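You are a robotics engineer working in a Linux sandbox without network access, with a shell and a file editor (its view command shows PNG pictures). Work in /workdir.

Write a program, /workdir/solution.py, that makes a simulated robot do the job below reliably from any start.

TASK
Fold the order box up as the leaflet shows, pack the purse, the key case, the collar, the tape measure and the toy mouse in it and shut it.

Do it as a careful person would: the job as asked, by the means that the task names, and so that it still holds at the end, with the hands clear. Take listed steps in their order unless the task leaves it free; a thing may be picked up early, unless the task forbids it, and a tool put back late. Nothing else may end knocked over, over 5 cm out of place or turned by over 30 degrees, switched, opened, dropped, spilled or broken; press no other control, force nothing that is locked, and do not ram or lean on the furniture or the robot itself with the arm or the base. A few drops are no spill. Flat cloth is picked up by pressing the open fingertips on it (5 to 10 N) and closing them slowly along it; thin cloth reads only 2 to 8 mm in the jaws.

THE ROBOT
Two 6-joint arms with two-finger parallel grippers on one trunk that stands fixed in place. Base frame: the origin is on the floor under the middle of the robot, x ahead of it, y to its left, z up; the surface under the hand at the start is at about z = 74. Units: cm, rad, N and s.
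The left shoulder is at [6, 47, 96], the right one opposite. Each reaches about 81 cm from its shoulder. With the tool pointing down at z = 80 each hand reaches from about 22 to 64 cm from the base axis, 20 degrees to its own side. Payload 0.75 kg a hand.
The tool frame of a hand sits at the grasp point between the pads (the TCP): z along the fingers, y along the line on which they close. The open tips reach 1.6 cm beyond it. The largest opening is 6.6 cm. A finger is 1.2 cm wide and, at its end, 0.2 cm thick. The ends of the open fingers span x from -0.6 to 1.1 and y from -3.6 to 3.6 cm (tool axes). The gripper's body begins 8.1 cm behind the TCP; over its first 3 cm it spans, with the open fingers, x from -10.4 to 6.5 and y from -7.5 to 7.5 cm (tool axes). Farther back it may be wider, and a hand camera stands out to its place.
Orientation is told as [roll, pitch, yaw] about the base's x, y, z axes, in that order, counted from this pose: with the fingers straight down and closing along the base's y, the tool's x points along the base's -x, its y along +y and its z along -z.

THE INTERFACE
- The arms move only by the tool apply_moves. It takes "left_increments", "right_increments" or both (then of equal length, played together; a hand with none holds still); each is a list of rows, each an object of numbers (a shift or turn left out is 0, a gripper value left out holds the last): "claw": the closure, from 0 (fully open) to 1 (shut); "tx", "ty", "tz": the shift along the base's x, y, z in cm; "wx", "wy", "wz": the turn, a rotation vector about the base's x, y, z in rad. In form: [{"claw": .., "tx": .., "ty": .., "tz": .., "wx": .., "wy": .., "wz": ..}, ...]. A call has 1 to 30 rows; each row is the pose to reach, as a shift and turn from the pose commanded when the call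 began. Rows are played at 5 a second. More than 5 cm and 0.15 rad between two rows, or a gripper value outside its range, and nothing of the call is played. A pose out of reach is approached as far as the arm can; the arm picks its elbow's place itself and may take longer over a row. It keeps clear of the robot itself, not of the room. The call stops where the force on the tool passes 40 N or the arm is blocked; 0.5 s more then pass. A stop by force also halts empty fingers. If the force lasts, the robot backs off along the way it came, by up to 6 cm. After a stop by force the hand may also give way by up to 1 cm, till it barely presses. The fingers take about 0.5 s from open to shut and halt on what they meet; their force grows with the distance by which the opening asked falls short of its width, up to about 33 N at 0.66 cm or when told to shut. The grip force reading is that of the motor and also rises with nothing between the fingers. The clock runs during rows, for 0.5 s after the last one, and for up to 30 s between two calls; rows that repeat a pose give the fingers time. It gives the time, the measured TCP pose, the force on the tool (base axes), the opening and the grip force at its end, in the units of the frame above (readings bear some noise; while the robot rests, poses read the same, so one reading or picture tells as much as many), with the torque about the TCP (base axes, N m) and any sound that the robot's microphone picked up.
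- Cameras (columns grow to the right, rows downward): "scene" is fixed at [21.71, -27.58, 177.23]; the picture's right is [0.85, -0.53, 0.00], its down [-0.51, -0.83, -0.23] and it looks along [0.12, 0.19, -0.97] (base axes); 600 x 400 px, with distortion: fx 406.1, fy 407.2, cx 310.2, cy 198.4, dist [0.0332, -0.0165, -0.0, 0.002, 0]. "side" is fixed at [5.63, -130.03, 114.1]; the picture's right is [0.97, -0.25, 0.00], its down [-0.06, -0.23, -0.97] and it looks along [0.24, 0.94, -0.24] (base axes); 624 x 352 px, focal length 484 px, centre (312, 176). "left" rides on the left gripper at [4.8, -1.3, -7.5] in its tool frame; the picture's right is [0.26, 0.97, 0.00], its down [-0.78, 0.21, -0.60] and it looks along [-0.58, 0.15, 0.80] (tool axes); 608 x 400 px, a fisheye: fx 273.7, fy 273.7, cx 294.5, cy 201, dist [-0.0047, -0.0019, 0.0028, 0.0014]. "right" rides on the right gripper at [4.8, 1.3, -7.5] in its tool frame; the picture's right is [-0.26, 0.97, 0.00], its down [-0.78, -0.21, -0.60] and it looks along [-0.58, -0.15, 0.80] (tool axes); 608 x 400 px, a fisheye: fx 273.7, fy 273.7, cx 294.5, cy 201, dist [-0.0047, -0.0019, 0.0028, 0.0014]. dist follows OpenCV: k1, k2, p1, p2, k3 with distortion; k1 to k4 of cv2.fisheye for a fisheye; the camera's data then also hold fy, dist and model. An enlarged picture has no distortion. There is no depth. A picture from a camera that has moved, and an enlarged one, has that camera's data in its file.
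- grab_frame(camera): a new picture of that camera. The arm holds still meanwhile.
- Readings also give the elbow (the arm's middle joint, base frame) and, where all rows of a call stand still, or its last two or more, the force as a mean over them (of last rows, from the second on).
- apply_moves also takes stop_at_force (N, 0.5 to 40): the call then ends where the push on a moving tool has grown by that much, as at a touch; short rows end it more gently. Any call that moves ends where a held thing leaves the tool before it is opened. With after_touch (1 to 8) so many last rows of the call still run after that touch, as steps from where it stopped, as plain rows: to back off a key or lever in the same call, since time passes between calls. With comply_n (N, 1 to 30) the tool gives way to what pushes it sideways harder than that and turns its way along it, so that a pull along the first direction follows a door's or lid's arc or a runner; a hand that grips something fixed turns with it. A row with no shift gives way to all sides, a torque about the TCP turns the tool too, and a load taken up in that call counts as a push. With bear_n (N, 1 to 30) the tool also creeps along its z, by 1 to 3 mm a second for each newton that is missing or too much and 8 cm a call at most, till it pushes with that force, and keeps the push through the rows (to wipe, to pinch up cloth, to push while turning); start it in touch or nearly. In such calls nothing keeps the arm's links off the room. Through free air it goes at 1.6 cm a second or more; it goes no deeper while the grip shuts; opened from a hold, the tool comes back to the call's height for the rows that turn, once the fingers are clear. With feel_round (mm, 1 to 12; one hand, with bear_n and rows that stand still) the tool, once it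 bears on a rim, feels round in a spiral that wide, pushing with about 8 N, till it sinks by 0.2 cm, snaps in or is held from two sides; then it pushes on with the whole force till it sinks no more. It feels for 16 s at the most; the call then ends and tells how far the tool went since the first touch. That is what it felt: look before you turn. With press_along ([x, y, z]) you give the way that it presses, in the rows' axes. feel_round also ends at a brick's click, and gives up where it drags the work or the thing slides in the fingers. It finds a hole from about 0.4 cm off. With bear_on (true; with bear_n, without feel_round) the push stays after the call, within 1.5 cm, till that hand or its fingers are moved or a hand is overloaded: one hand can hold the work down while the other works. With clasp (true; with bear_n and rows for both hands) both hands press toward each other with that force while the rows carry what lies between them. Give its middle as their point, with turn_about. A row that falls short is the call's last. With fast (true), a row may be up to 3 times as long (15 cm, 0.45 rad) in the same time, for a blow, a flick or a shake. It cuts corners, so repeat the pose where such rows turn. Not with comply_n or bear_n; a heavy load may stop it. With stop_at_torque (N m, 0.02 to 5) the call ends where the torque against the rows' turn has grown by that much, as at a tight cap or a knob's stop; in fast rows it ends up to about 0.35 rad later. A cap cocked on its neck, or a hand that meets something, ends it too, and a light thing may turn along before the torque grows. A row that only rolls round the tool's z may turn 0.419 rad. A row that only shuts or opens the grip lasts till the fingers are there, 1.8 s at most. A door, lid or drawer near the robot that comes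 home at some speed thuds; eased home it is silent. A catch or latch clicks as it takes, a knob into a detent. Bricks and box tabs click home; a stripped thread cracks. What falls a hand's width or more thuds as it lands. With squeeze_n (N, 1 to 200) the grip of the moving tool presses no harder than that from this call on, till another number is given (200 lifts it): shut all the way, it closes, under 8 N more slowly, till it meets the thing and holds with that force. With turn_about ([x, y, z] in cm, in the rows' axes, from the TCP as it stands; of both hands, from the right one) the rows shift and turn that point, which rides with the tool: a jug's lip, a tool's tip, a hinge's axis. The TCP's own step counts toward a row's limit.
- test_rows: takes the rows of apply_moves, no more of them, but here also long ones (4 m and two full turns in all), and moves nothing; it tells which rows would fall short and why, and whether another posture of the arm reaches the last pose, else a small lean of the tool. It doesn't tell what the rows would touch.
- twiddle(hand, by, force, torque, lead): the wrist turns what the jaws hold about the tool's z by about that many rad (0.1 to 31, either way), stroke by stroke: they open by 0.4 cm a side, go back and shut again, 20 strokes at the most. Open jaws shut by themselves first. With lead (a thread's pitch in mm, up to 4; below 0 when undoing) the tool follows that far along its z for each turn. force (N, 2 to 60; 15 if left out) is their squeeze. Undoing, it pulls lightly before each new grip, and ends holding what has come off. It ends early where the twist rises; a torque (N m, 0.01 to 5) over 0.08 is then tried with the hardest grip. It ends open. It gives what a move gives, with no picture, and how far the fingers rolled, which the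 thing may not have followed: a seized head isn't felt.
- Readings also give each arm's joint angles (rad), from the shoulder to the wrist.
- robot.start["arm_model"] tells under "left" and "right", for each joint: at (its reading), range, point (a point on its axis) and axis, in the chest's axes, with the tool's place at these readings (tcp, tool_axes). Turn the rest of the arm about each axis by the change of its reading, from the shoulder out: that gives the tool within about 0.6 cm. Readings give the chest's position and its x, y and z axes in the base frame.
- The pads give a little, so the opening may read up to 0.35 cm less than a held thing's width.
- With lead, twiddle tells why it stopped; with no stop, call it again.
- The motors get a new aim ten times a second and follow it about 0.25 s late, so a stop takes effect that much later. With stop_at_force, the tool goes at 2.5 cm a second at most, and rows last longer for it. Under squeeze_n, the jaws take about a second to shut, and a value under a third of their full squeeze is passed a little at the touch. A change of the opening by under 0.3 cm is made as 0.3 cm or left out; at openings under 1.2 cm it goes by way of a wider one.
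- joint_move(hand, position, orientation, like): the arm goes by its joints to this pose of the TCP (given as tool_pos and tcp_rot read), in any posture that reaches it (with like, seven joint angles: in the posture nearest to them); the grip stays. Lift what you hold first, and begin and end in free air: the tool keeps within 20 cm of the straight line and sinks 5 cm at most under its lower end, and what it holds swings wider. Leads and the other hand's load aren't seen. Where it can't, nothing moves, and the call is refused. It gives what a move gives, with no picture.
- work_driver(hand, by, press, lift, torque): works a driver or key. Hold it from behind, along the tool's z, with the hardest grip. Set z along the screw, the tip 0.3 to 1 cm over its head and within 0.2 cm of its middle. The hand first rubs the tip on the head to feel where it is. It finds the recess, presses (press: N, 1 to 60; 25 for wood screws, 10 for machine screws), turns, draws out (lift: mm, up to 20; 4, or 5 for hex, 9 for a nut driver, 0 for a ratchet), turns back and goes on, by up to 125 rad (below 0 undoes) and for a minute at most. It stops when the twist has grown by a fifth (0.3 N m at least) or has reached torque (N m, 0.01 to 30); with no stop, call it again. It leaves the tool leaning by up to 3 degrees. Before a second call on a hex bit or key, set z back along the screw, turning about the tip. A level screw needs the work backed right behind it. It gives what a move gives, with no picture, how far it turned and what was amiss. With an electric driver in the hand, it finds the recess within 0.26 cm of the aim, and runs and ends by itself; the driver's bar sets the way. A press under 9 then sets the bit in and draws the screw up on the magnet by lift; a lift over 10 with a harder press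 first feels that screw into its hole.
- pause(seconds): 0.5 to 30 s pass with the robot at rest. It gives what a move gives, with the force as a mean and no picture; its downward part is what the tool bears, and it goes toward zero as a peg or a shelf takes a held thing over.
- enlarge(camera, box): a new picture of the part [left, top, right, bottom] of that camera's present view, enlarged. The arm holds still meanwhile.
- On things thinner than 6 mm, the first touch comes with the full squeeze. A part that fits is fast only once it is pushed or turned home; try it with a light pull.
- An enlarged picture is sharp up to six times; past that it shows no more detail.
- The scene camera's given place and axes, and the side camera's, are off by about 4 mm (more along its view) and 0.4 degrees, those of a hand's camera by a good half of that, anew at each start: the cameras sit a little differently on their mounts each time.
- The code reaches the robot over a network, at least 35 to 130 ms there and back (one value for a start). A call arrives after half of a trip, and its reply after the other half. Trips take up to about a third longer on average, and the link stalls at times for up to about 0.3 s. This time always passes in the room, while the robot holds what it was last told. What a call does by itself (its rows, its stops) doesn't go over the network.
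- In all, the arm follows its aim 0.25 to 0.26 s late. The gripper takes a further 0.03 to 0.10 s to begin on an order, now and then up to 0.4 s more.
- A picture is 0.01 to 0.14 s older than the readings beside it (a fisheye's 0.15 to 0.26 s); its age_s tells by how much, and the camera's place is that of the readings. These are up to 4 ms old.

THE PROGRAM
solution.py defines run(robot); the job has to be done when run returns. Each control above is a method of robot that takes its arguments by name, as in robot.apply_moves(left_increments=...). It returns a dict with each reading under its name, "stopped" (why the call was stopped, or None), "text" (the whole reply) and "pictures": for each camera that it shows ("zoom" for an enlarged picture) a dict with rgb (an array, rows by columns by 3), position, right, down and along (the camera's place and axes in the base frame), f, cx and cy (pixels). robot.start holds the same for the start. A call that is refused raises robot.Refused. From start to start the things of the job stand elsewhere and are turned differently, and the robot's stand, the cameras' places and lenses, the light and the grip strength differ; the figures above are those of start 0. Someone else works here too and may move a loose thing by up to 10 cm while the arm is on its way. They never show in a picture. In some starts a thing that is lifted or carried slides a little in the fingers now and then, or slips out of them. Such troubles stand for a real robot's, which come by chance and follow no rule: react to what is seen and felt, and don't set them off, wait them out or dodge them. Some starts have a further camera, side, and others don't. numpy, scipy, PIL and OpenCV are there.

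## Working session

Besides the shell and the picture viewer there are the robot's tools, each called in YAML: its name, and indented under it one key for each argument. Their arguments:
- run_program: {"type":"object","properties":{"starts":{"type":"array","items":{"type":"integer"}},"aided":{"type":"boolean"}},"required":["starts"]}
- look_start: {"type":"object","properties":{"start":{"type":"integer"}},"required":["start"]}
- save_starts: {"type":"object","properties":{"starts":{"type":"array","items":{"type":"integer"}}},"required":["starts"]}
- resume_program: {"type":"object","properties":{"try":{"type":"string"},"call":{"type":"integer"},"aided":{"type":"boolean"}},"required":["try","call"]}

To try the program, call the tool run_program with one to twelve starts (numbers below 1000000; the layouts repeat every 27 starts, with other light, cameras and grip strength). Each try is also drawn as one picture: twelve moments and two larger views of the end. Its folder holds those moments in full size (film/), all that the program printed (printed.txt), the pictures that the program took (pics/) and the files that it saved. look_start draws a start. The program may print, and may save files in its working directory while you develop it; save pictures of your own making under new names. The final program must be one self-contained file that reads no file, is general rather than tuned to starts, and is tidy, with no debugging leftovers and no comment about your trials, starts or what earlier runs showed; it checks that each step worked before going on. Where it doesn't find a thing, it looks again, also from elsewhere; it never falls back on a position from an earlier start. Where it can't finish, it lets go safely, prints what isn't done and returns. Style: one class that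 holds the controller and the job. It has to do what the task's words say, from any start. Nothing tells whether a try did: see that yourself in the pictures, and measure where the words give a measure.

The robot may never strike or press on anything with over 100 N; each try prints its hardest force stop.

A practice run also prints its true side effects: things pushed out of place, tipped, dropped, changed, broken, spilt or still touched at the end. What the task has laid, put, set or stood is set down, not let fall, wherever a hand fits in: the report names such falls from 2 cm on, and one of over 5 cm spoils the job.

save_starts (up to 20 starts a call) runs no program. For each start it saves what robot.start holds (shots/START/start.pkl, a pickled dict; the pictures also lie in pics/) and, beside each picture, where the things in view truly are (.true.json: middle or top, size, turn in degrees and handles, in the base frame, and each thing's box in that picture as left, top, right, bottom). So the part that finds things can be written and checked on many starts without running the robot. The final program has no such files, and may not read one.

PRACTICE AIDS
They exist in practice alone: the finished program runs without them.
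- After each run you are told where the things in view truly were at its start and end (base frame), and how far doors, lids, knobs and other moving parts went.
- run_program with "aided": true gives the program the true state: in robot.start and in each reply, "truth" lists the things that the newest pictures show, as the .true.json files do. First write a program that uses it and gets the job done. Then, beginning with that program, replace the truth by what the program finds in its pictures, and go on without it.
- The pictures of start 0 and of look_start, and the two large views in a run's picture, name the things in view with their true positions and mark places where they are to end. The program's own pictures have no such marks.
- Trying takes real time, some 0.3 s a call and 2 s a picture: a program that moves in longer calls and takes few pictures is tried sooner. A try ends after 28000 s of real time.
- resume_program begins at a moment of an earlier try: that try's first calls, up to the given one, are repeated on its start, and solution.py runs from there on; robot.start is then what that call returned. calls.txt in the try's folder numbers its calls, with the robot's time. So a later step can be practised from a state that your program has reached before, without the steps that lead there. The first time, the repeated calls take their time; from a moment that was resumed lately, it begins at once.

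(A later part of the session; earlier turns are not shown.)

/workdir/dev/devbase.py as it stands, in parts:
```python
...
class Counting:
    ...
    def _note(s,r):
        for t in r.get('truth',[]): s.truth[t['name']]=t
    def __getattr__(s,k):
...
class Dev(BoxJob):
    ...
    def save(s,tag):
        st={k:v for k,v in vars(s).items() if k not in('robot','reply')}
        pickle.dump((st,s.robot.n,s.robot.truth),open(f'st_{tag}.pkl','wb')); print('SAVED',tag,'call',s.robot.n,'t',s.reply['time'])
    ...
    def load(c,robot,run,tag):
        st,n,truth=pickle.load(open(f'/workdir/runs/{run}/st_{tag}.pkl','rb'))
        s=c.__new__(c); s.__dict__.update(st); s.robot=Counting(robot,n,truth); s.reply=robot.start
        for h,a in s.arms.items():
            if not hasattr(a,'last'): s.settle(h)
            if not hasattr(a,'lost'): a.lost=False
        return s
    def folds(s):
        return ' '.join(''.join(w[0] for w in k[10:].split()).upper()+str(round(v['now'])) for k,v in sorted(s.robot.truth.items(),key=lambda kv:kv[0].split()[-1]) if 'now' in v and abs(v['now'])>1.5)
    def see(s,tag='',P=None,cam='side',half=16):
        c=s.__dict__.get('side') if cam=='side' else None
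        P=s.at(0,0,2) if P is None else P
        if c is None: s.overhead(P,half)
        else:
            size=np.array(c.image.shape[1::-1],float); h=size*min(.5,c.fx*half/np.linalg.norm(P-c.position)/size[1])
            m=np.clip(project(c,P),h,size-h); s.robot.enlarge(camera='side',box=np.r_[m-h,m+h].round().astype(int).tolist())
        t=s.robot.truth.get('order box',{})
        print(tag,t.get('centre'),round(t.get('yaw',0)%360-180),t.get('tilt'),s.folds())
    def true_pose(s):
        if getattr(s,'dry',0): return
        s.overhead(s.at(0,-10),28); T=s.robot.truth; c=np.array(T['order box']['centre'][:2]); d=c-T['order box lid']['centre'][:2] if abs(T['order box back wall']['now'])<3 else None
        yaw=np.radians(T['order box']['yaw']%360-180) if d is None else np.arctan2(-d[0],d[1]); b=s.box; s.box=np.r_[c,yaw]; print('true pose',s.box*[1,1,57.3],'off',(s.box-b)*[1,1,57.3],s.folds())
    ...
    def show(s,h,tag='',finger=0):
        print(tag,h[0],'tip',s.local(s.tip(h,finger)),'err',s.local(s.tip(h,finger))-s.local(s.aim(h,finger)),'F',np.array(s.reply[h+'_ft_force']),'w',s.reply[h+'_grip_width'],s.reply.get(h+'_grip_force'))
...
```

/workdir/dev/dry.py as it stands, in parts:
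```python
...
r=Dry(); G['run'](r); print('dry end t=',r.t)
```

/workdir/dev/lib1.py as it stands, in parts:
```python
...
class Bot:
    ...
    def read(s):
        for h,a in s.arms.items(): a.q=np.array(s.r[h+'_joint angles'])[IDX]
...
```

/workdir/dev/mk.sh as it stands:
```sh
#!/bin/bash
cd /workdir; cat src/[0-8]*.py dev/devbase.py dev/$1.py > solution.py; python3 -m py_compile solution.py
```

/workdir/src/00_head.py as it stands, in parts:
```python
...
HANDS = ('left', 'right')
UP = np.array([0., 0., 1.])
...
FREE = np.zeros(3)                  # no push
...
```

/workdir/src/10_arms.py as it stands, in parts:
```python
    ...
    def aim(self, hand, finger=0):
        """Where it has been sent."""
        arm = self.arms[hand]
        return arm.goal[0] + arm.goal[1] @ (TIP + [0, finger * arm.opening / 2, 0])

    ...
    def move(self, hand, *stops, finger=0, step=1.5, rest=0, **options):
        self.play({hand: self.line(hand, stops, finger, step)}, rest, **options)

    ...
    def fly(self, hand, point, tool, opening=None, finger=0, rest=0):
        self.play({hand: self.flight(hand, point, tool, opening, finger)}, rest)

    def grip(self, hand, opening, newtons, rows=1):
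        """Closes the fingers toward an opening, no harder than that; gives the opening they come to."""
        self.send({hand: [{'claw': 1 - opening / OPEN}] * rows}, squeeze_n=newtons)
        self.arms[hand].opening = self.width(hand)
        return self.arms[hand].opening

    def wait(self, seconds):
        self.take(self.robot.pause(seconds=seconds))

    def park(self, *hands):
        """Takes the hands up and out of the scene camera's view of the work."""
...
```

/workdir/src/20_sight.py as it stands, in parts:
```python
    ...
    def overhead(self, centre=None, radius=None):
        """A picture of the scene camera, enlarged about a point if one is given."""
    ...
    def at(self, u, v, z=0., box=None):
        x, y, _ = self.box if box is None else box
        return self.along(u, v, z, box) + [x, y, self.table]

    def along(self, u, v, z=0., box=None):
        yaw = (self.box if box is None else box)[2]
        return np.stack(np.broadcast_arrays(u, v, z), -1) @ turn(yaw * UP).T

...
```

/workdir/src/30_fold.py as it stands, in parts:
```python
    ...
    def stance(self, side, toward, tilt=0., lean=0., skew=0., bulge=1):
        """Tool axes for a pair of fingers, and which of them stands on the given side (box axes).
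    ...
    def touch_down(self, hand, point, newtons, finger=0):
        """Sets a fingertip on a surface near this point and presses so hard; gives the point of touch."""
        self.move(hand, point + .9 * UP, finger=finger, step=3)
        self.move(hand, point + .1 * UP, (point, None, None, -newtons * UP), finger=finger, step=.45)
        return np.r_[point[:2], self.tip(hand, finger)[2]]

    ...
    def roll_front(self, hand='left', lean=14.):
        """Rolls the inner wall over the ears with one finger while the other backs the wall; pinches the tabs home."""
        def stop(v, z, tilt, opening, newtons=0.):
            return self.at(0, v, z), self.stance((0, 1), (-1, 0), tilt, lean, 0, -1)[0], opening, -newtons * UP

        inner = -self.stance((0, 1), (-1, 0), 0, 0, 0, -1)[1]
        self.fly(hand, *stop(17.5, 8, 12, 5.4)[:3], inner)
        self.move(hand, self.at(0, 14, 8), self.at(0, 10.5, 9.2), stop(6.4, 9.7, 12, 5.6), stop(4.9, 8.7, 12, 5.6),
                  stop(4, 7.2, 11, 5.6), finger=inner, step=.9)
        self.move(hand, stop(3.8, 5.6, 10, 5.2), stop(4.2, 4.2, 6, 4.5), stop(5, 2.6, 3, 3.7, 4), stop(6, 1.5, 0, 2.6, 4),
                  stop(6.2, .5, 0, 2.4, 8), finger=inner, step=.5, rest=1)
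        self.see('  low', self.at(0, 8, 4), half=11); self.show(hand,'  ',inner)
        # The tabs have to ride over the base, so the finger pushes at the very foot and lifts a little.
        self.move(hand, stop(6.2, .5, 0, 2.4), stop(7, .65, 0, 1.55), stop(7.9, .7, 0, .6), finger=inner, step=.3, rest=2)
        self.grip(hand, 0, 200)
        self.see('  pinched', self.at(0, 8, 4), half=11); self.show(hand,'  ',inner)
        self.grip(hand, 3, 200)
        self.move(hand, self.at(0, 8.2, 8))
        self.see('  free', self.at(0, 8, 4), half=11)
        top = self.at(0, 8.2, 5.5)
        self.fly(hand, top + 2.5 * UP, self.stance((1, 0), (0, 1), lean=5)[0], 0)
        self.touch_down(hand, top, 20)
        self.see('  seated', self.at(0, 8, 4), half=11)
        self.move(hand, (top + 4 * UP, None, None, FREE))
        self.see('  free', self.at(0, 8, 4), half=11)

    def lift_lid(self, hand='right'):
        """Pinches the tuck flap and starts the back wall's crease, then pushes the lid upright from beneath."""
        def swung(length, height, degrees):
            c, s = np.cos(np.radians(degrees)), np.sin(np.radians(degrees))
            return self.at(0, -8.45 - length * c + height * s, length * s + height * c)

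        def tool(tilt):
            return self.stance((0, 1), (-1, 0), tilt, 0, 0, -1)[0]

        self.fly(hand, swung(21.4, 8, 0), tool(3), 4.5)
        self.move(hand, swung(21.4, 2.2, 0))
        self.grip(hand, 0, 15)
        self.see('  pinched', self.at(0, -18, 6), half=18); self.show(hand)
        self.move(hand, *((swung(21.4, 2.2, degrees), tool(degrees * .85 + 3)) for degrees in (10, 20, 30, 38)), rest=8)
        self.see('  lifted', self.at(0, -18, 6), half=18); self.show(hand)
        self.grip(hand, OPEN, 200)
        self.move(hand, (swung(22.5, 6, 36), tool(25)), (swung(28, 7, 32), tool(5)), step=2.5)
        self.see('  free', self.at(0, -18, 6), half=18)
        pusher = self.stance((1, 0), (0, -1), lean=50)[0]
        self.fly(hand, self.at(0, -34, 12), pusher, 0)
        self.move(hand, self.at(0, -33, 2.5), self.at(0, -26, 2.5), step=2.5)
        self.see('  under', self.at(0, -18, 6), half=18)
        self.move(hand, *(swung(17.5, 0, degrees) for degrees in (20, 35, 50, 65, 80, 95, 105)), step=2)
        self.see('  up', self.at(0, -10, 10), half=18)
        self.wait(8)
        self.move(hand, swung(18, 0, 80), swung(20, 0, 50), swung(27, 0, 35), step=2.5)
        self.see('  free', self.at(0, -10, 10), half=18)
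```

View /workdir/dev/v.png

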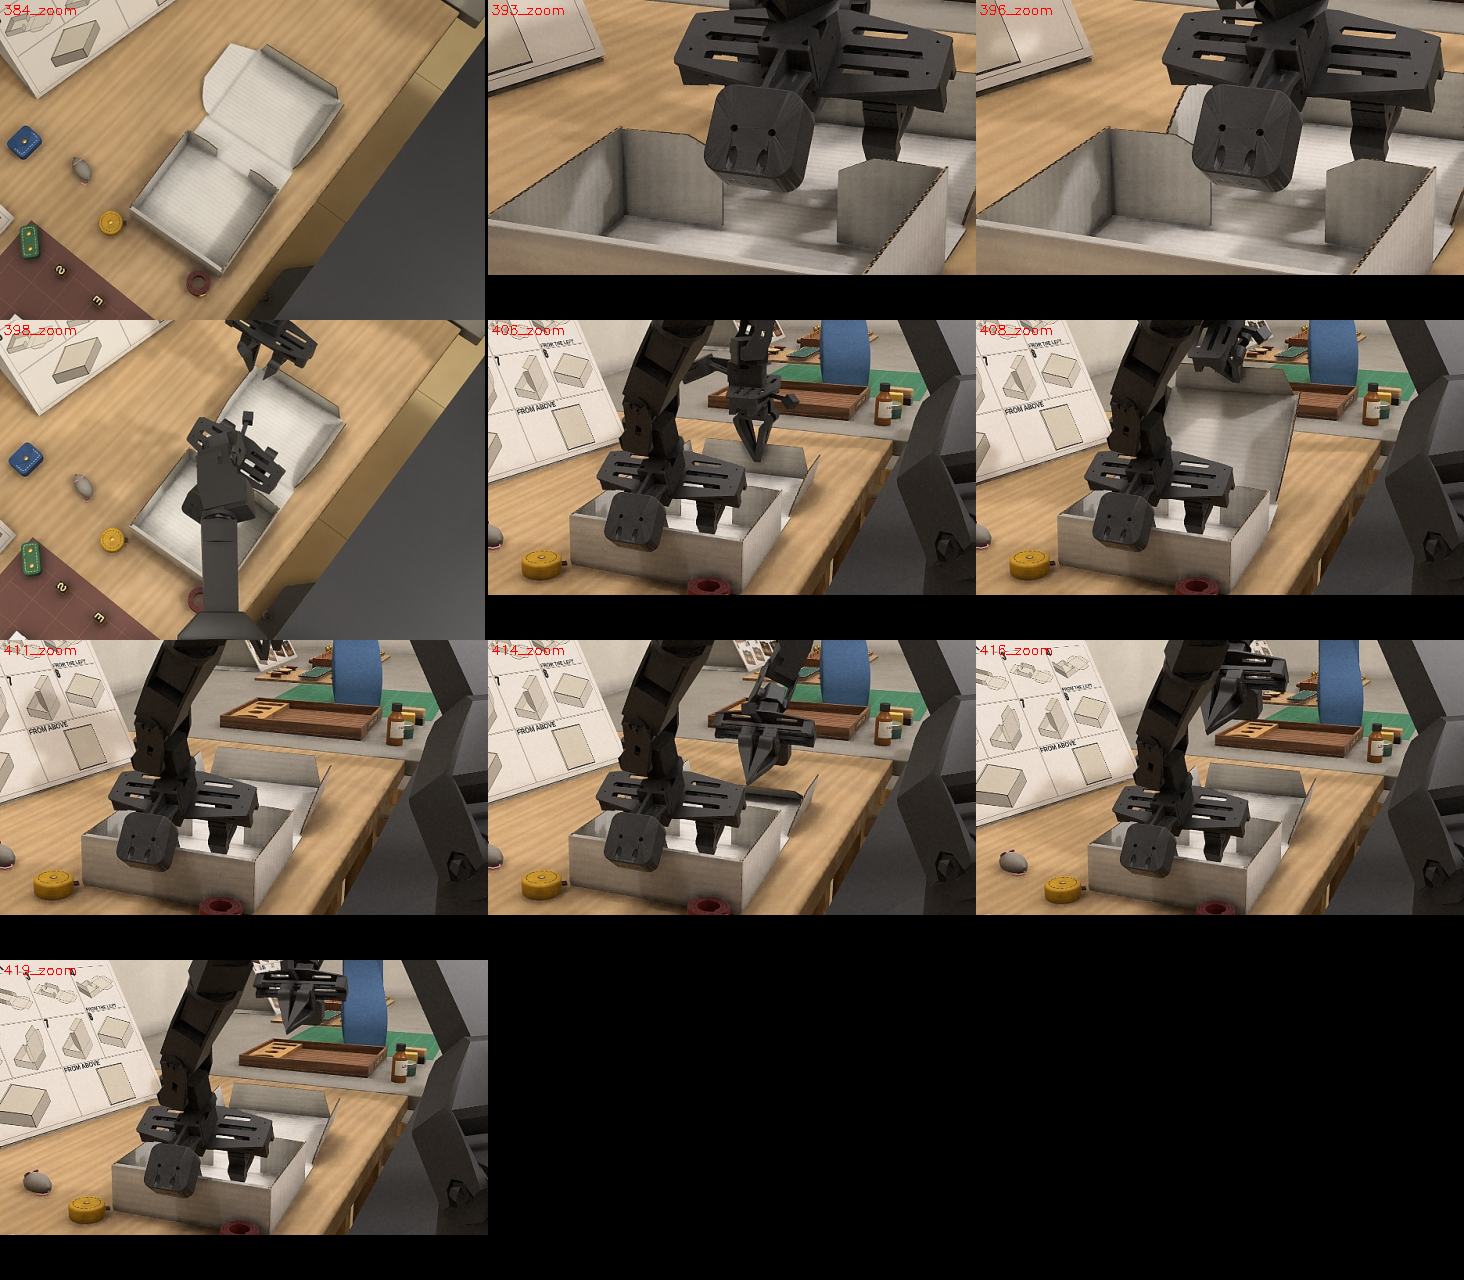

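```bash
cd /workdir; python3 - <<'E'
p='src/30_fold.py'; s=open(p).read()
i=s.index("    def lift_lid")
s=s[:i]+'''    def lift_lid(self, hand='right'):
        """Pinches the tuck flap and starts the back wall's crease, then pushes the lid upright from beneath."""
        def ray(length, height, degrees):
            c, s = np.cos(np.radians(degrees)), np.sin(np.radians(degrees))
            return self.along(0, height * s - length * c, length * s + height * c)

        def tool(tilt):
            return self.stance((0, 1), (-1, 0), tilt, 0, 0, -1)[0]

        hinge = self.at(0, -8.45)
        self.fly(hand, hinge + ray(21.4, 8, 0), tool(3), 4.5)
        self.move(hand, hinge + ray(21.4, 2.8, 0))
        self.move(hand, (self.aim(hand), None, 0), rest=3)
        self.move(hand, *((hinge + ray(21.5, 2.8, degrees), tool(degrees * .85 + 3), None, ray(3, 2, degrees))
                          for degrees in (10, 20, 30, 40)))
        self.see('  lifted', self.at(0, -18, 6), half=18, both=1); self.show(hand)
        self.wait(4)
        self.move(hand, (self.aim(hand), None, 5.5, FREE), (hinge + ray(22.5, 6, 38), tool(25)),
                  (hinge + ray(28, 7, 32), tool(5)), step=2.5)
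        self.see('  free', self.at(0, -18, 6), half=18, both=1)
        self.fly(hand, self.at(0, -33, 12), self.stance((1, 0), (0, -1), lean=42)[0], 0)
        self.move(hand, self.at(0, -32, 1.2), self.at(0, -28, 1.2), step=2.5)
        self.see('  under', self.at(0, -18, 6), half=18, both=1)
        self.move(hand, *(hinge + ray(radius, 0, degrees) for radius, degrees in
                          ((19.6, 15), (19, 30), (18, 45), (17, 60), (16.5, 75), (16, 90), (16, 102))), step=2)
        self.see('  up', self.at(0, -10, 10), half=18, both=1)
        self.wait(8)
        self.move(hand, hinge + ray(17, 0, 80), hinge + ray(20, 0, 50), hinge + ray(27, 0, 35), step=2.5)
        self.see('  free', self.at(0, -10, 10), half=18, both=1)
'''
open(p,'w').write(s)
p='dev/devbase.py'; s=open(p).read()
s=s.replace("cam='side',half=16):","cam='side',half=16,both=0):\n        if both:\n            s.overhead(s.at(0,-8,5),22)")
s=s.replace("""        for t in r.get('truth',[]): s.truth[t['name']]=t""","""        for t in r.get('truth',[]): s.truth[t['name']]=dict(t,n=s.n)""")
s=s.replace("str(round(v['now'])) for","str(round(v['now']))+('?' if v.get('n',0)<s.robot.n-1 else '') for")
open(p,'w').write(s)
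E
cat > dev/x3.py <<'E'
def run(robot):
    j=Dev.load(robot,'062_start4','m'); at=j.at; dry=getattr(j,'dry',0); j.verbose=0
    j.lift_lid(); j.save('n')
E
dev/mk.sh x3; python3 dev/dry.py 2>&1 | grep "!!\|dry\|Error\|Trouble\|see"
```

```text
see   lifted t=10
see   free t=17
see   under t=23
see   up t=27
see   free t=38
dry end t= 38.400000000000006
```

resume_program:
  try: "062_start4"
  call: 344
  aided: true

```text
start 4: the program ran to its end; ended at 726 s after 21 calls; force stops 0; side effects: order box is still touched; picture: runs/063_start4/film.png
truly, at the start (base frame, cm): order box middle [42.6, -7.2, 74.1], turned 177.0 degrees; purse middle [69.6, 16.9, 74.9], turned -94.0 degrees; order box inside top [42.6, -7.3, 74.2], turned 177.0 degrees; key case middle [57.1, 29.5, 74.9], turned 137.0 degrees; collar middle [30.9, 17.4, 74.8], turned 144.0 degrees; tape measure middle [48.4, 18.5, 74.8], turned -140.0 degrees; toy mouse middle [58.8, 14.4, 74.9], turned -17.0 degrees; brass paw type middle [33.8, 30.0, 75.1], turned -90.0 degrees; brass e type middle [41.8, 30.0, 75.1], turned -90.0 degrees; brass h type middle [33.8, 35.5, 75.1], turned -90.0 degrees; brass s type middle [49.8, 30.0, 75.1], turned -90.0 degrees; order box right side middle [30.8, -6.6, 74.1], turned to 0.0 degrees (shut 90.0, open 0.0); thumb nut middle [33.8, 44.0, 74.8], turned -90.0 degrees; order box right front ear middle [31.4, 4.5, 74.1], turned to -0.0 degrees (shut 90.0, open 0.0); order box front wall middle [43.2, 4.0, 74.1], turned to -0.0 degrees (shut 90.0, open 0.0); order box wall top middle [43.3, 6.9, 74.1], turned to -0.0 degrees (shut 90.0, open 0.0)
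truly, at the end (base frame, cm): order box middle [38.3, 7.1, 74.1], turned -177.0 degrees; purse middle [69.6, 16.9, 74.9], turned -94.0 degrees; order box inside top [38.3, 7.0, 74.2], turned -177.0 degrees; key case middle [57.1, 29.5, 74.9], turned 137.0 degrees; collar middle [30.9, 17.4, 74.8], turned 144.0 degrees; tape measure middle [48.4, 18.5, 74.8], turned -140.0 degrees; toy mouse middle [58.8, 14.4, 74.9], turned -17.0 degrees; order box front wall middle [37.8, 15.6, 76.8], turned to 89.5 degrees (shut 90.0, open 0.0); order box right side middle [29.2, 6.6, 76.8], turned to 89.5 degrees (shut 90.0, open 0.0); order box wall top middle [37.9, 15.4, 79.5], turned to 87.5 degrees (shut 90.0, open 0.0); order box left side middle [47.4, 7.6, 76.8], turned to 89.1 degrees (shut 90.0, open 0.0); order box right back ear middle [32.5, -1.6, 76.8], turned to 85.4 degrees (shut 90.0, open 0.0); order box left back ear middle [45.0, -0.8, 76.8], turned to 88.1 degrees (shut 90.0, open 0.0); order box back wall middle [38.9, -3.9, 74.9], turned to 16.9 degrees (shut 90.0, open 0.0); order box lid flap middle [39.4, -13.4, 90.7], turned to 85.3 degrees (shut 90.0, open 0.0); order box lid middle [39.3, -10.8, 82.5], turned to 40.4 degrees (shut 90.0, open 0.0)
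truly, parts that move: order box right side turns from 90 (shut) to 0 (open) degrees: 0 at the start, 0 to 90.1 on the way, 89.5 at the end; order box right front ear turns from 90 (shut) to 0 (open) degrees: -0 at the start, -0 to -0 on the way, -0 at the end; order box front wall turns from 90 (shut) to 0 (open) degrees: -0 at the start, -0 to 89.5 on the way, 89.5 at the end; order box wall top turns from 90 (shut) to 0 (open) degrees: -0 at the start, -0 to 87.6 on the way, 87.5 at the end; order box lid turns from 90 (shut) to 0 (open) degrees: 0 at the start, -0.1 to 79.7 on the way, 40.4 at the end; order box back wall turns from 90 (shut) to 0 (open) degrees: -0 at the start, -0.1 to 16.9 on the way, 16.9 at the end; order box right back ear turns from 90 (shut) to 0 (open) degrees: 84.7 at the start, 84.6 to 86.8 on the way, 85.4 at the end; order box right lid wing turns from 90 (shut) to 0 (open) degrees: 75.2 at the start, 75.1 to 75.2 on the way, 75.1 at the end
  lifted [38.2, 6.8, 74.1] 3 0 RFE90? LFE90? RBE85 LBE87 LF82 L16 RS90 LS89 WT88 FW90 IW92 RLW75? LLW87?
 r tip [ -0.07 -23.26  16.02] err [-0.07 -0.14  0.06] F [-10.8 -14.8  -2.5] w 0.08 31.6
  free [38.2, 6.8, 74.1] 3 0 RFE90? LFE90? RBE85 LBE87 LF84 L16? RS90 LS89 WT88 FW90 IW92 BW4 RLW75? LLW87?
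  under [38.3, 7.1, 74.1] 3 0 RFE90? LFE90? RBE85 LBE87 LF85 L6 RS90 LS89 WT88 FW90 IW92 BW4? RLW75? LLW87?
  up [38.3, 7.2, 74.1] 3 0 RFE90? LFE90? RBE87 LBE146 LF85 L80 RS90 LS89 WT88 FW90 IW92 BW4? RLW75? LLW87?
  free [38.3, 7.1, 74.1] 3 0 RFE90? LFE90? RBE85 LBE88 LF85 L80? RS90 LS89 WT88 FW90 IW92 BW17 RLW75? LLW87?
SAVED n call 365 t 725.5
```

```bash
cd /workdir; python3 dev/mont.py 063 4 0.62
```

```text
/workdir/runs/063_start4 10
```

View /workdir/dev/v.png

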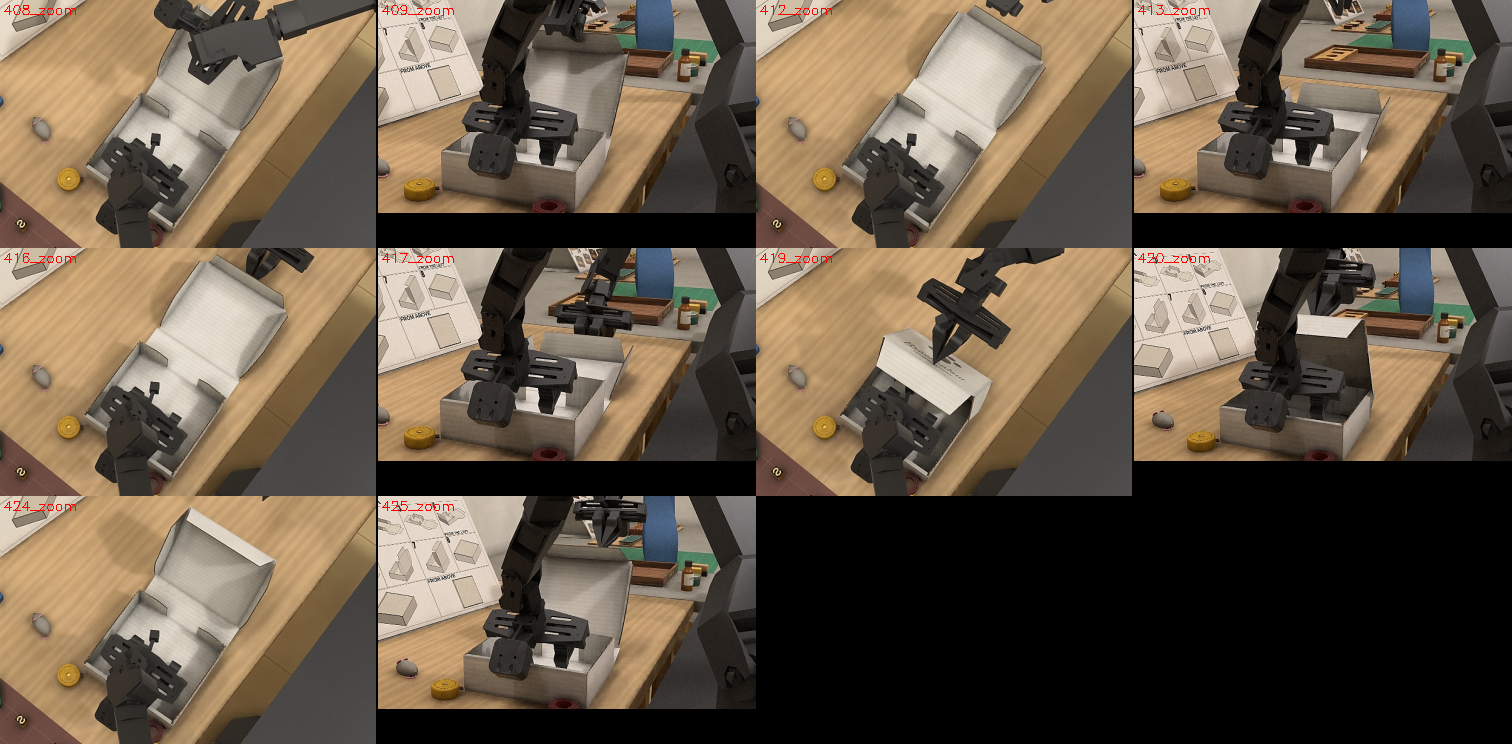

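```bash
cd /workdir; python3 - <<'E'
p='src/30_fold.py'; s=open(p).read()
i=s.index("    def lift_lid")
s=s[:i]+'''    def swung(self, degrees, length=1., height=0.):
        """A length along a panel that has swung up from the back by so many degrees, and a height over it."""
        c, s = np.cos(np.radians(degrees)), np.sin(np.radians(degrees))
        return self.along(0, height * s - length * c, length * s + height * c)

    def lift_lid(self, hand='right'):
        """Lifts the lid by its near wing, which swivels between the pads; the pull bends the back wall's crease."""
        def stop(degrees, length=14.8, height=3., opening=None, pull=0.):
            tool = self.stance((-1, 0), (0, 1), 10, .25 * degrees, 0, 1)[0]
            return hinge + self.swung(degrees, length, height), tool, opening, self.swung(degrees, pull, .6 * pull)

        hinge = self.at(-9.2, -8.45)
        self.fly(hand, *stop(0, height=9, opening=5)[:3])
        self.move(hand, stop(0))
        self.grip(hand, 0, 12, 2)
        self.move(hand, *(stop(degrees, pull=3.5) for degrees in range(8, 65, 8)))
        self.see('  lifted', self.at(0, -18, 6), half=18, both=1); self.show(hand)
        self.wait(3)
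        self.move(hand, stop(64, opening=4), stop(60, 17, 8, 4), stop(58, 24, 9, 4), step=2.5)
        self.grip(hand, 0, 200)
        self.see('  free', self.at(0, -18, 6), half=18, both=1)

    def push_lid(self, wall, lid, length, lean, push=0.):
        """A stop for the closed fingers on the lid's outside, at these angles of the back wall and the lid."""
        point = self.at(0, -8.45) + self.swung(wall, 5.55) + self.swung(wall + lid, length, -.45)
        return point, self.stance((1, 0), (0, -1), lean=lean)[0], 0, self.swung(wall + lid, 0, push)

    def raise_lid(self, hand='right'):
        """Goes under the lid and pushes the back wall upright."""
        self.fly(hand, self.at(0, -33, 14), self.stance((1, 0), (0, -1), lean=45)[0], 0)
        self.move(hand, self.at(0, -32, 3), self.at(0, -26.3, 3), step=2.5)
        self.see('  under', self.at(0, -18, 6), half=18, both=1)
        self.move(hand, *(self.push_lid(wall, lid, 13 + wall / 100, 45) for wall, lid in
                          ((20, 0), (35, 2), (50, 4), (65, 6), (80, 8), (92, 12))), step=2)
        self.see('  up', self.at(0, -10, 10), half=18, both=1)
        self.wait(8)
        self.move(hand, self.push_lid(75, 5, 14, 45), self.push_lid(50, 0, 16, 45), self.at(0, -31, 18), step=2.5)
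        self.see('  free', self.at(0, -10, 10), half=18, both=1)
'''
open(p,'w').write(s)
E
cat > dev/x3.py <<'E'
def run(robot):
    j=Dev.load(robot,'062_start4','m'); at=j.at; dry=getattr(j,'dry',0); j.verbose=0
    j.lift_lid(); j.save('n'); j.raise_lid(); j.save('o')
E
dev/mk.sh x3; python3 dev/dry.py 2>&1 | grep "!!\|dry\|Error\|Trouble\|see"
```

```text
see   lifted t=13
see   free t=19
see   under t=28
see   up t=33
see   free t=44
dry end t= 43.800000000000004
```

resume_program:
  try: "062_start4"
  call: 344
  aided: true

```text
start 4: the program ran to its end; ended at 735 s after 23 calls; force stops 0; side effects: order box is still touched; picture: runs/064_start4/film.png
truly, at the start (base frame, cm): order box middle [42.6, -7.2, 74.1], turned 177.0 degrees; purse middle [69.6, 16.9, 74.9], turned -94.0 degrees; order box inside top [42.6, -7.3, 74.2], turned 177.0 degrees; key case middle [57.1, 29.5, 74.9], turned 137.0 degrees; collar middle [30.9, 17.4, 74.8], turned 144.0 degrees; tape measure middle [48.4, 18.5, 74.8], turned -140.0 degrees; toy mouse middle [58.8, 14.4, 74.9], turned -17.0 degrees; brass paw type middle [33.8, 30.0, 75.1], turned -90.0 degrees; brass e type middle [41.8, 30.0, 75.1], turned -90.0 degrees; brass h type middle [33.8, 35.5, 75.1], turned -90.0 degrees; brass s type middle [49.8, 30.0, 75.1], turned -90.0 degrees; order box right side middle [30.8, -6.6, 74.1], turned to 0.0 degrees (shut 90.0, open 0.0); thumb nut middle [33.8, 44.0, 74.8], turned -90.0 degrees; order box right front ear middle [31.4, 4.5, 74.1], turned to -0.0 degrees (shut 90.0, open 0.0); order box front wall middle [43.2, 4.0, 74.1], turned to -0.0 degrees (shut 90.0, open 0.0); order box wall top middle [43.3, 6.9, 74.1], turned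 to -0.0 degrees (shut 90.0, open 0.0)
truly, at the end (base frame, cm): order box middle [38.2, 6.9, 74.1], turned -177.0 degrees; purse middle [69.6, 16.9, 74.9], turned -94.0 degrees; order box inside top [38.2, 6.8, 74.2], turned -177.0 degrees; key case middle [57.1, 29.5, 74.9], turned 137.0 degrees; collar middle [30.9, 17.4, 74.8], turned 144.0 degrees; tape measure middle [48.4, 18.5, 74.8], turned -140.0 degrees; toy mouse middle [58.8, 14.4, 74.9], turned -17.0 degrees; order box inner wall middle [37.8, 14.9, 76.9], turned to 91.7 degrees (shut 90.0, open 0.0); order box front wall middle [37.8, 15.4, 76.8], turned to 89.5 degrees (shut 90.0, open 0.0); order box right side middle [29.1, 6.5, 76.8], turned to 89.4 degrees (shut 90.0, open 0.0); order box wall top middle [37.8, 15.2, 79.5], turned to 87.5 degrees (shut 90.0, open 0.0); order box left side middle [47.3, 7.4, 76.8], turned to 89.1 degrees (shut 90.0, open 0.0); order box right back ear middle [32.3, -1.8, 76.8], turned to 85.4 degrees (shut 90.0, open 0.0); order box right front ear middle [31.6, 14.9, 76.8], turned to 89.6 degrees (shut 90.0, open 0.0); order box left back ear middle [44.8, -1.1, 76.8], turned to 88.0 degrees (shut 90.0, open 0.0); order box back wall middle [38.7, -4.0, 75.2], turned to 23.9 degrees (shut 90.0, open 0.0)
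truly, parts that move: order box right side turns from 90 (shut) to 0 (open) degrees: 0 at the start, 0 to 90.1 on the way, 89.4 at the end; order box right front ear turns from 90 (shut) to 0 (open) degrees: -0 at the start, -0 to 89.6 on the way, 89.6 at the end; order box front wall turns from 90 (shut) to 0 (open) degrees: -0 at the start, -0 to 89.5 on the way, 89.5 at the end; order box wall top turns from 90 (shut) to 0 (open) degrees: -0 at the start, -0 to 87.6 on the way, 87.5 at the end; order box inner wall turns from 90 (shut) to 0 (open) degrees: 91.6 at the start, 91.6 to 91.7 on the way, 91.7 at the end; order box left lid wing turns from 90 (shut) to 0 (open) degrees: 87.3 at the start, 87.3 to 87.3 on the way, 87.3 at the end; order box left side turns from 90 (shut) to 0 (open) degrees: 89.2 at the start, 89.1 to 89.2 on the way, 89.1 at the end; order box right back ear turns from 90 (shut) to 0 (open) degrees: 84.6 at the start, 84.6 to 88.2 on the way, 85.4 at the end
  lifted [38.2, 6.8, 74.1] 2 0 RFE90? LFE90? RBE88 LBE88 LF96? RS89 LS89 WT88 FW90 IW92 BW63 RLW81 LLW87?
 r tip [ -8.92 -12.31  14.96] err [ 0.28 -0.07  0.34] F [ -3.6 -16.4  -3. ] w 0.34 13.0
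  free [38.2, 6.8, 74.1] 2 0 RFE90? LFE90? RBE85 LBE88 LF96? L-4 RS89 LS89 WT88 FW90 IW92 BW11 RLW81? LLW87?
SAVED n call 355 t 708.7
  under [38.2, 6.9, 74.1] 3 0 RFE90? LFE90? RBE87 LBE88? LF144 L-60 RS89 LS89 WT88 FW90 IW92 BW51 RLW81? LLW87?
  up [38.2, 6.9, 74.1] 3 0 RFE90? LFE90? RBE85 LBE88 LF144? L-32 RS89 LS89 WT88 FW90 IW92 BW24 RLW81? LLW87?
  free [38.2, 6.9, 74.1] 3 0 RFE90? LFE90? RBE85 LBE88 LF96 L-32? RS89 LS89 WT88 FW90 IW92 BW24 RLW81? LLW87?
SAVED o call 367 t 734.7
```

```bash
cd /workdir; python3 dev/mont.py 064 4 0.62
```

```text
/workdir/runs/064_start4 10
```

View /workdir/dev/v.png

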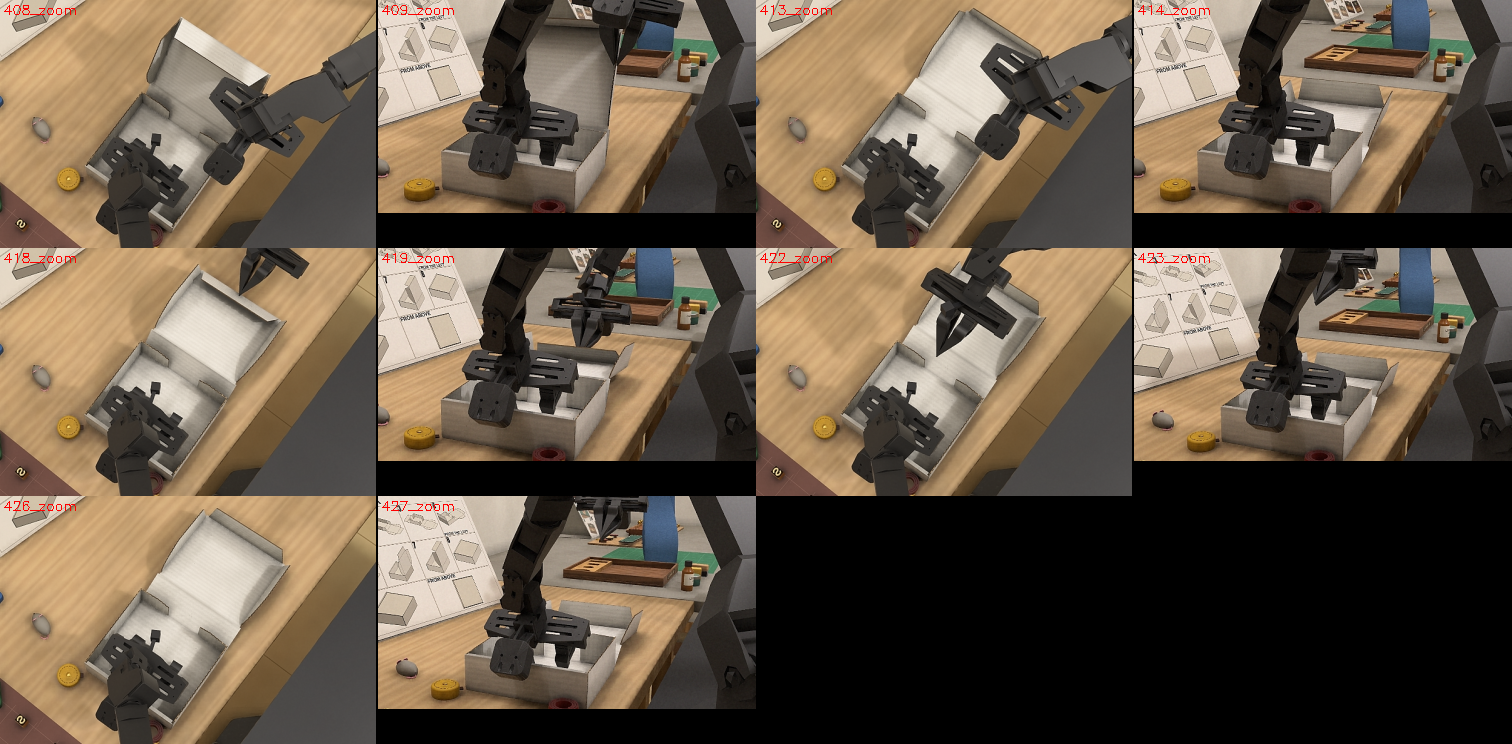

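```bash
cd /workdir; python3 - <<'E'
p='src/30_fold.py'; s=open(p).read()
s=s.replace("""        self.move(hand, stop(64, opening=4), stop(60, 17, 8, 4), stop(58, 24, 9, 4), step=2.5)
""","""        self.move(hand, *(stop(degrees) for degrees in (54, 44, 36, 30)), rest=1)
        self.see('  lowered', self.at(0, -18, 6), half=18, both=1); self.show(hand)
        self.move(hand, stop(30, opening=4), stop(34, 15, 10, 4), step=2.5)
""").replace("        self.grip(hand, 0, 200)\n        self.see('  free', self.at(0, -18, 6)","        self.grip(hand, 3, 200)\n        self.see('  free', self.at(0, -18, 6)")
open(p,'w').write(s)
E
dev/mk.sh x3; python3 dev/dry.py 2>&1 | grep "!!\|dry\|Error\|Trouble"
```

```text
dry end t= 45.400000000000006
```

resume_program:
  try: "062_start4"
  call: 344
  aided: true

```text
start 4: the program ran to its end; ended at 736 s after 25 calls; force stops 0; side effects: order box is still touched; picture: runs/065_start4/film.png
truly, at the start (base frame, cm): order box middle [42.6, -7.2, 74.1], turned 177.0 degrees; purse middle [69.6, 16.9, 74.9], turned -94.0 degrees; order box inside top [42.6, -7.3, 74.2], turned 177.0 degrees; key case middle [57.1, 29.5, 74.9], turned 137.0 degrees; collar middle [30.9, 17.4, 74.8], turned 144.0 degrees; tape measure middle [48.4, 18.5, 74.8], turned -140.0 degrees; toy mouse middle [58.8, 14.4, 74.9], turned -17.0 degrees; brass paw type middle [33.8, 30.0, 75.1], turned -90.0 degrees; brass e type middle [41.8, 30.0, 75.1], turned -90.0 degrees; brass h type middle [33.8, 35.5, 75.1], turned -90.0 degrees; brass s type middle [49.8, 30.0, 75.1], turned -90.0 degrees; order box right side middle [30.8, -6.6, 74.1], turned to 0.0 degrees (shut 90.0, open 0.0); thumb nut middle [33.8, 44.0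, 74.8], turned -90.0 degrees; order box right front ear middle [31.4, 4.5, 74.1], turned to -0.0 degrees (shut 90.0, open 0.0); order box front wall middle [43.2, 4.0, 74.1], turned to -0.0 degrees (shut 90.0, open 0.0); order box wall top middle [43.3, 6.9, 74.1], turned to -0.0 degrees (shut 90.0, open 0.0)
truly, at the end (base frame, cm): order box middle [38.1, 6.9, 74.1], turned -178.0 degrees; purse middle [69.6, 16.9, 74.9], turned -94.0 degrees; order box inside top [38.1, 6.8, 74.2], turned -178.0 degrees; key case middle [57.1, 29.5, 74.9], turned 137.0 degrees; collar middle [30.9, 17.4, 74.8], turned 144.0 degrees; tape measure middle [48.4, 18.5, 74.8], turned -140.0 degrees; toy mouse middle [58.8, 14.4, 74.9], turned -17.0 degrees; order box inner wall middle [37.8, 14.8, 76.9], turned to 91.6 degrees (shut 90.0, open 0.0); order box front wall middle [37.8, 15.4, 76.8], turned to 89.5 degrees (shut 90.0, open 0.0); order box lid flap middle [39.2, -18.3, 87.6], turned to 95.8 degrees (shut 90.0, open 0.0); order box right side middle [29.0, 6.5, 76.8], turned to 89.4 degrees (shut 90.0, open 0.0); order box wall top middle [37.8, 15.1, 79.5], turned to 87.6 degrees (shut 90.0, open 0.0); order box left side middle [47.3, 7.3, 76.8], turned to 89.1 degrees (shut 90.0, open 0.0); order box right back ear middle [32.2, -1.8, 76.8], turned to 85.7 degrees (shut 90.0, open 0.0); order box right front ear middle [31.6, 14.9, 76.8], turned to 89.6 degrees (shut 90.0, open 0.0); order box left back ear middle [44.7, -1.2, 76.8], turned to 88.1 degrees (shut 90.0, open 0.0)
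truly, parts that move: order box right side turns from 90 (shut) to 0 (open) degrees: 0 at the start, 0 to 90.1 on the way, 89.4 at the end; order box right front ear turns from 90 (shut) to 0 (open) degrees: -0 at the start, -0 to 89.6 on the way, 89.6 at the end; order box front wall turns from 90 (shut) to 0 (open) degrees: -0 at the start, -0 to 89.5 on the way, 89.5 at the end; order box wall top turns from 90 (shut) to 0 (open) degrees: -0 at the start, -0 to 87.6 on the way, 87.6 at the end; order box inner wall turns from 90 (shut) to 0 (open) degrees: 91.6 at the start, 91.6 to 91.6 on the way, 91.6 at the end; order box left lid wing turns from 90 (shut) to 0 (open) degrees: 87.3 at the start, 87.3 to 87.3 on the way, 87.3 at the end; order box left side turns from 90 (shut) to 0 (open) degrees: 89.2 at the start, 89.1 to 89.2 on the way, 89.1 at the end; order box right back ear turns from 90 (shut) to 0 (open) degrees: 84.6 at the start, 84.6 to 90 on the way, 85.7 at the end
  lifted [38.2, 6.8, 74.1] 3 0 RFE90? LFE90? RBE88 LBE88 LF96? RS89 LS89 WT88 FW90 IW92 BW64 RLW80 LLW87?
 r tip [ -8.94 -12.37  14.91] err [ 0.26 -0.12  0.29] F [ -3.5 -15.8  -2.7] w 0.32 13.2
  lowered [38.1, 6.8, 74.1] 2 0 RFE90? LFE90? RBE85 LBE88 LF96? RS89 LS89 WT88 FW90 IW92 BW25 RLW78 LLW87?
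 r tip [ -9.11 -19.82   9.98] err [ 0.09 -0.05 -0.01] F [ 7.8 12.9 -3.2] w 0.22 10.5
  free [38.1, 6.8, 74.1] 2 0 RFE90? LFE90? RBE85 LBE88 LF96? RS89 LS89 WT88 FW90 IW92 BW20 RLW75 LLW87?
SAVED n call 358 t 710.9
  under [38.1, 6.9, 74.1] 2 0 RFE90? LFE90? RBE85 LBE88 LF96 RS89 LS89 WT88 FW90 IW92 BW20? RLW75? LLW87?
  up [38.1, 6.9, 74.1] 2 0 RFE90? LFE90? RBE90 LBE88? LF96 L14 RS89 LS89 WT88 FW90 IW92 BW90 RLW75? LLW87?
  free [38.1, 6.9, 74.1] 2 0 RFE90? LFE90? RBE86 LBE88 LF96 L14? RS89 LS89 WT88 FW90 IW92 BW34 RLW75? LLW87?
SAVED o call 369 t 736.1
```

```bash
cd /workdir; python3 dev/mont.py 065 4 0.62
```

```text
/workdir/runs/065_start4 12
```

View /workdir/dev/v.png

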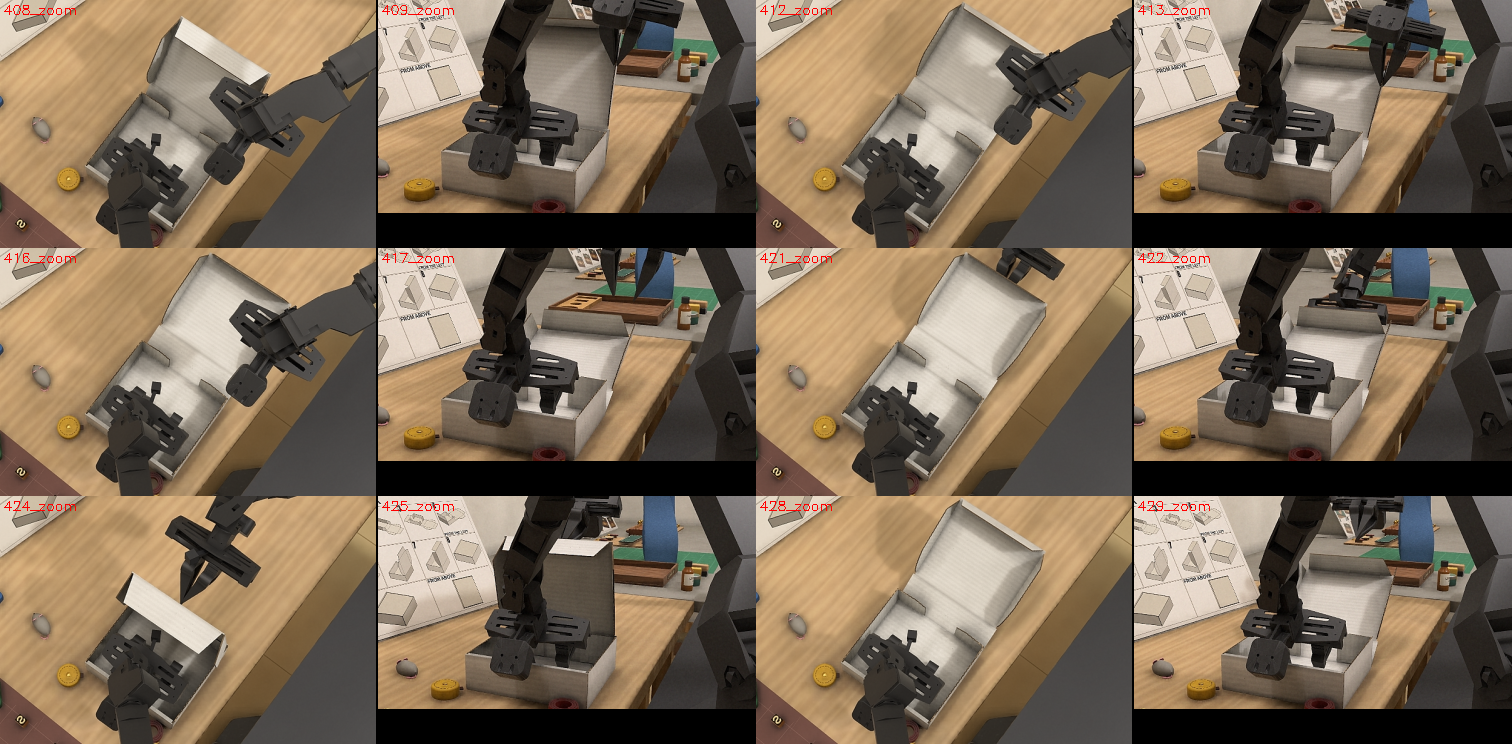

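```bash
cd /workdir; cat > dev/x3.py <<'E'
def run(robot):
    j=Dev.load(robot,'065_start4','o'); at=j.at; dry=getattr(j,'dry',0); j.verbose=0; P=at(0,0,6)
    j.move('left',(at(0,-1,.8),None,None,FREE),at(0,3,12),step=3); j.true_pose()
    top=at(0,8.1,5.9)
    j.fly('left',top+4*UP,j.stance((1,0),(0,1),lean=40,bulge=1)[0],0); j.touch_down('left',top,12); j.show('left')
    j.move('right',at(0,-30,6),step=3)
    j.move('right',*(j.push_lid(w,l,13+w/100,45) for w,l in ((25,0),(35,2),(50,4),(65,6),(80,8),(92,12))),step=2)
    j.save('p')
    for w,l,r,lean in ((91,35,14,40),(90,55,14,35),(89,65,13.9,33),(88,73,13.8,30),(88,80,13.8,30)):
        j.move('right',j.push_lid(w,l,r,lean),step=1.2,rest=1); j.see(f'lid {l}',P,half=13,both=l>60); j.show('right'); j.show('left')
    j.save('q')
    j.move('left',(top+j.along(0,.5,.6),None,None,FREE),top+j.along(0,7,7),step=2)
    j.move('right',j.push_lid(90,90,13.8,28,5),j.push_lid(90,90,13.8,28,18),step=.6,rest=3); j.see('shut',P,half=13,both=1); j.show('right')
    j.wait(6)
    j.move('right',j.push_lid(90,89,13.8,28,0),at(0,5,14),step=.8); j.see('free',P,half=13,both=1)
    j.park(*HANDS); j.wait(5); j.see('end',P,half=13,both=1)
E
dev/mk.sh x3; python3 dev/dry.py 2>&1 | grep "!!\|dry\|Error\|Trouble\|see"
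```

```text
see lid 35 t=14
see lid 55 t=16
see lid 65 t=17
see lid 73 t=18
see lid 80 t=19
see shut t=25
see free t=34
see end t=46
dry end t= 46.400000000000006
```

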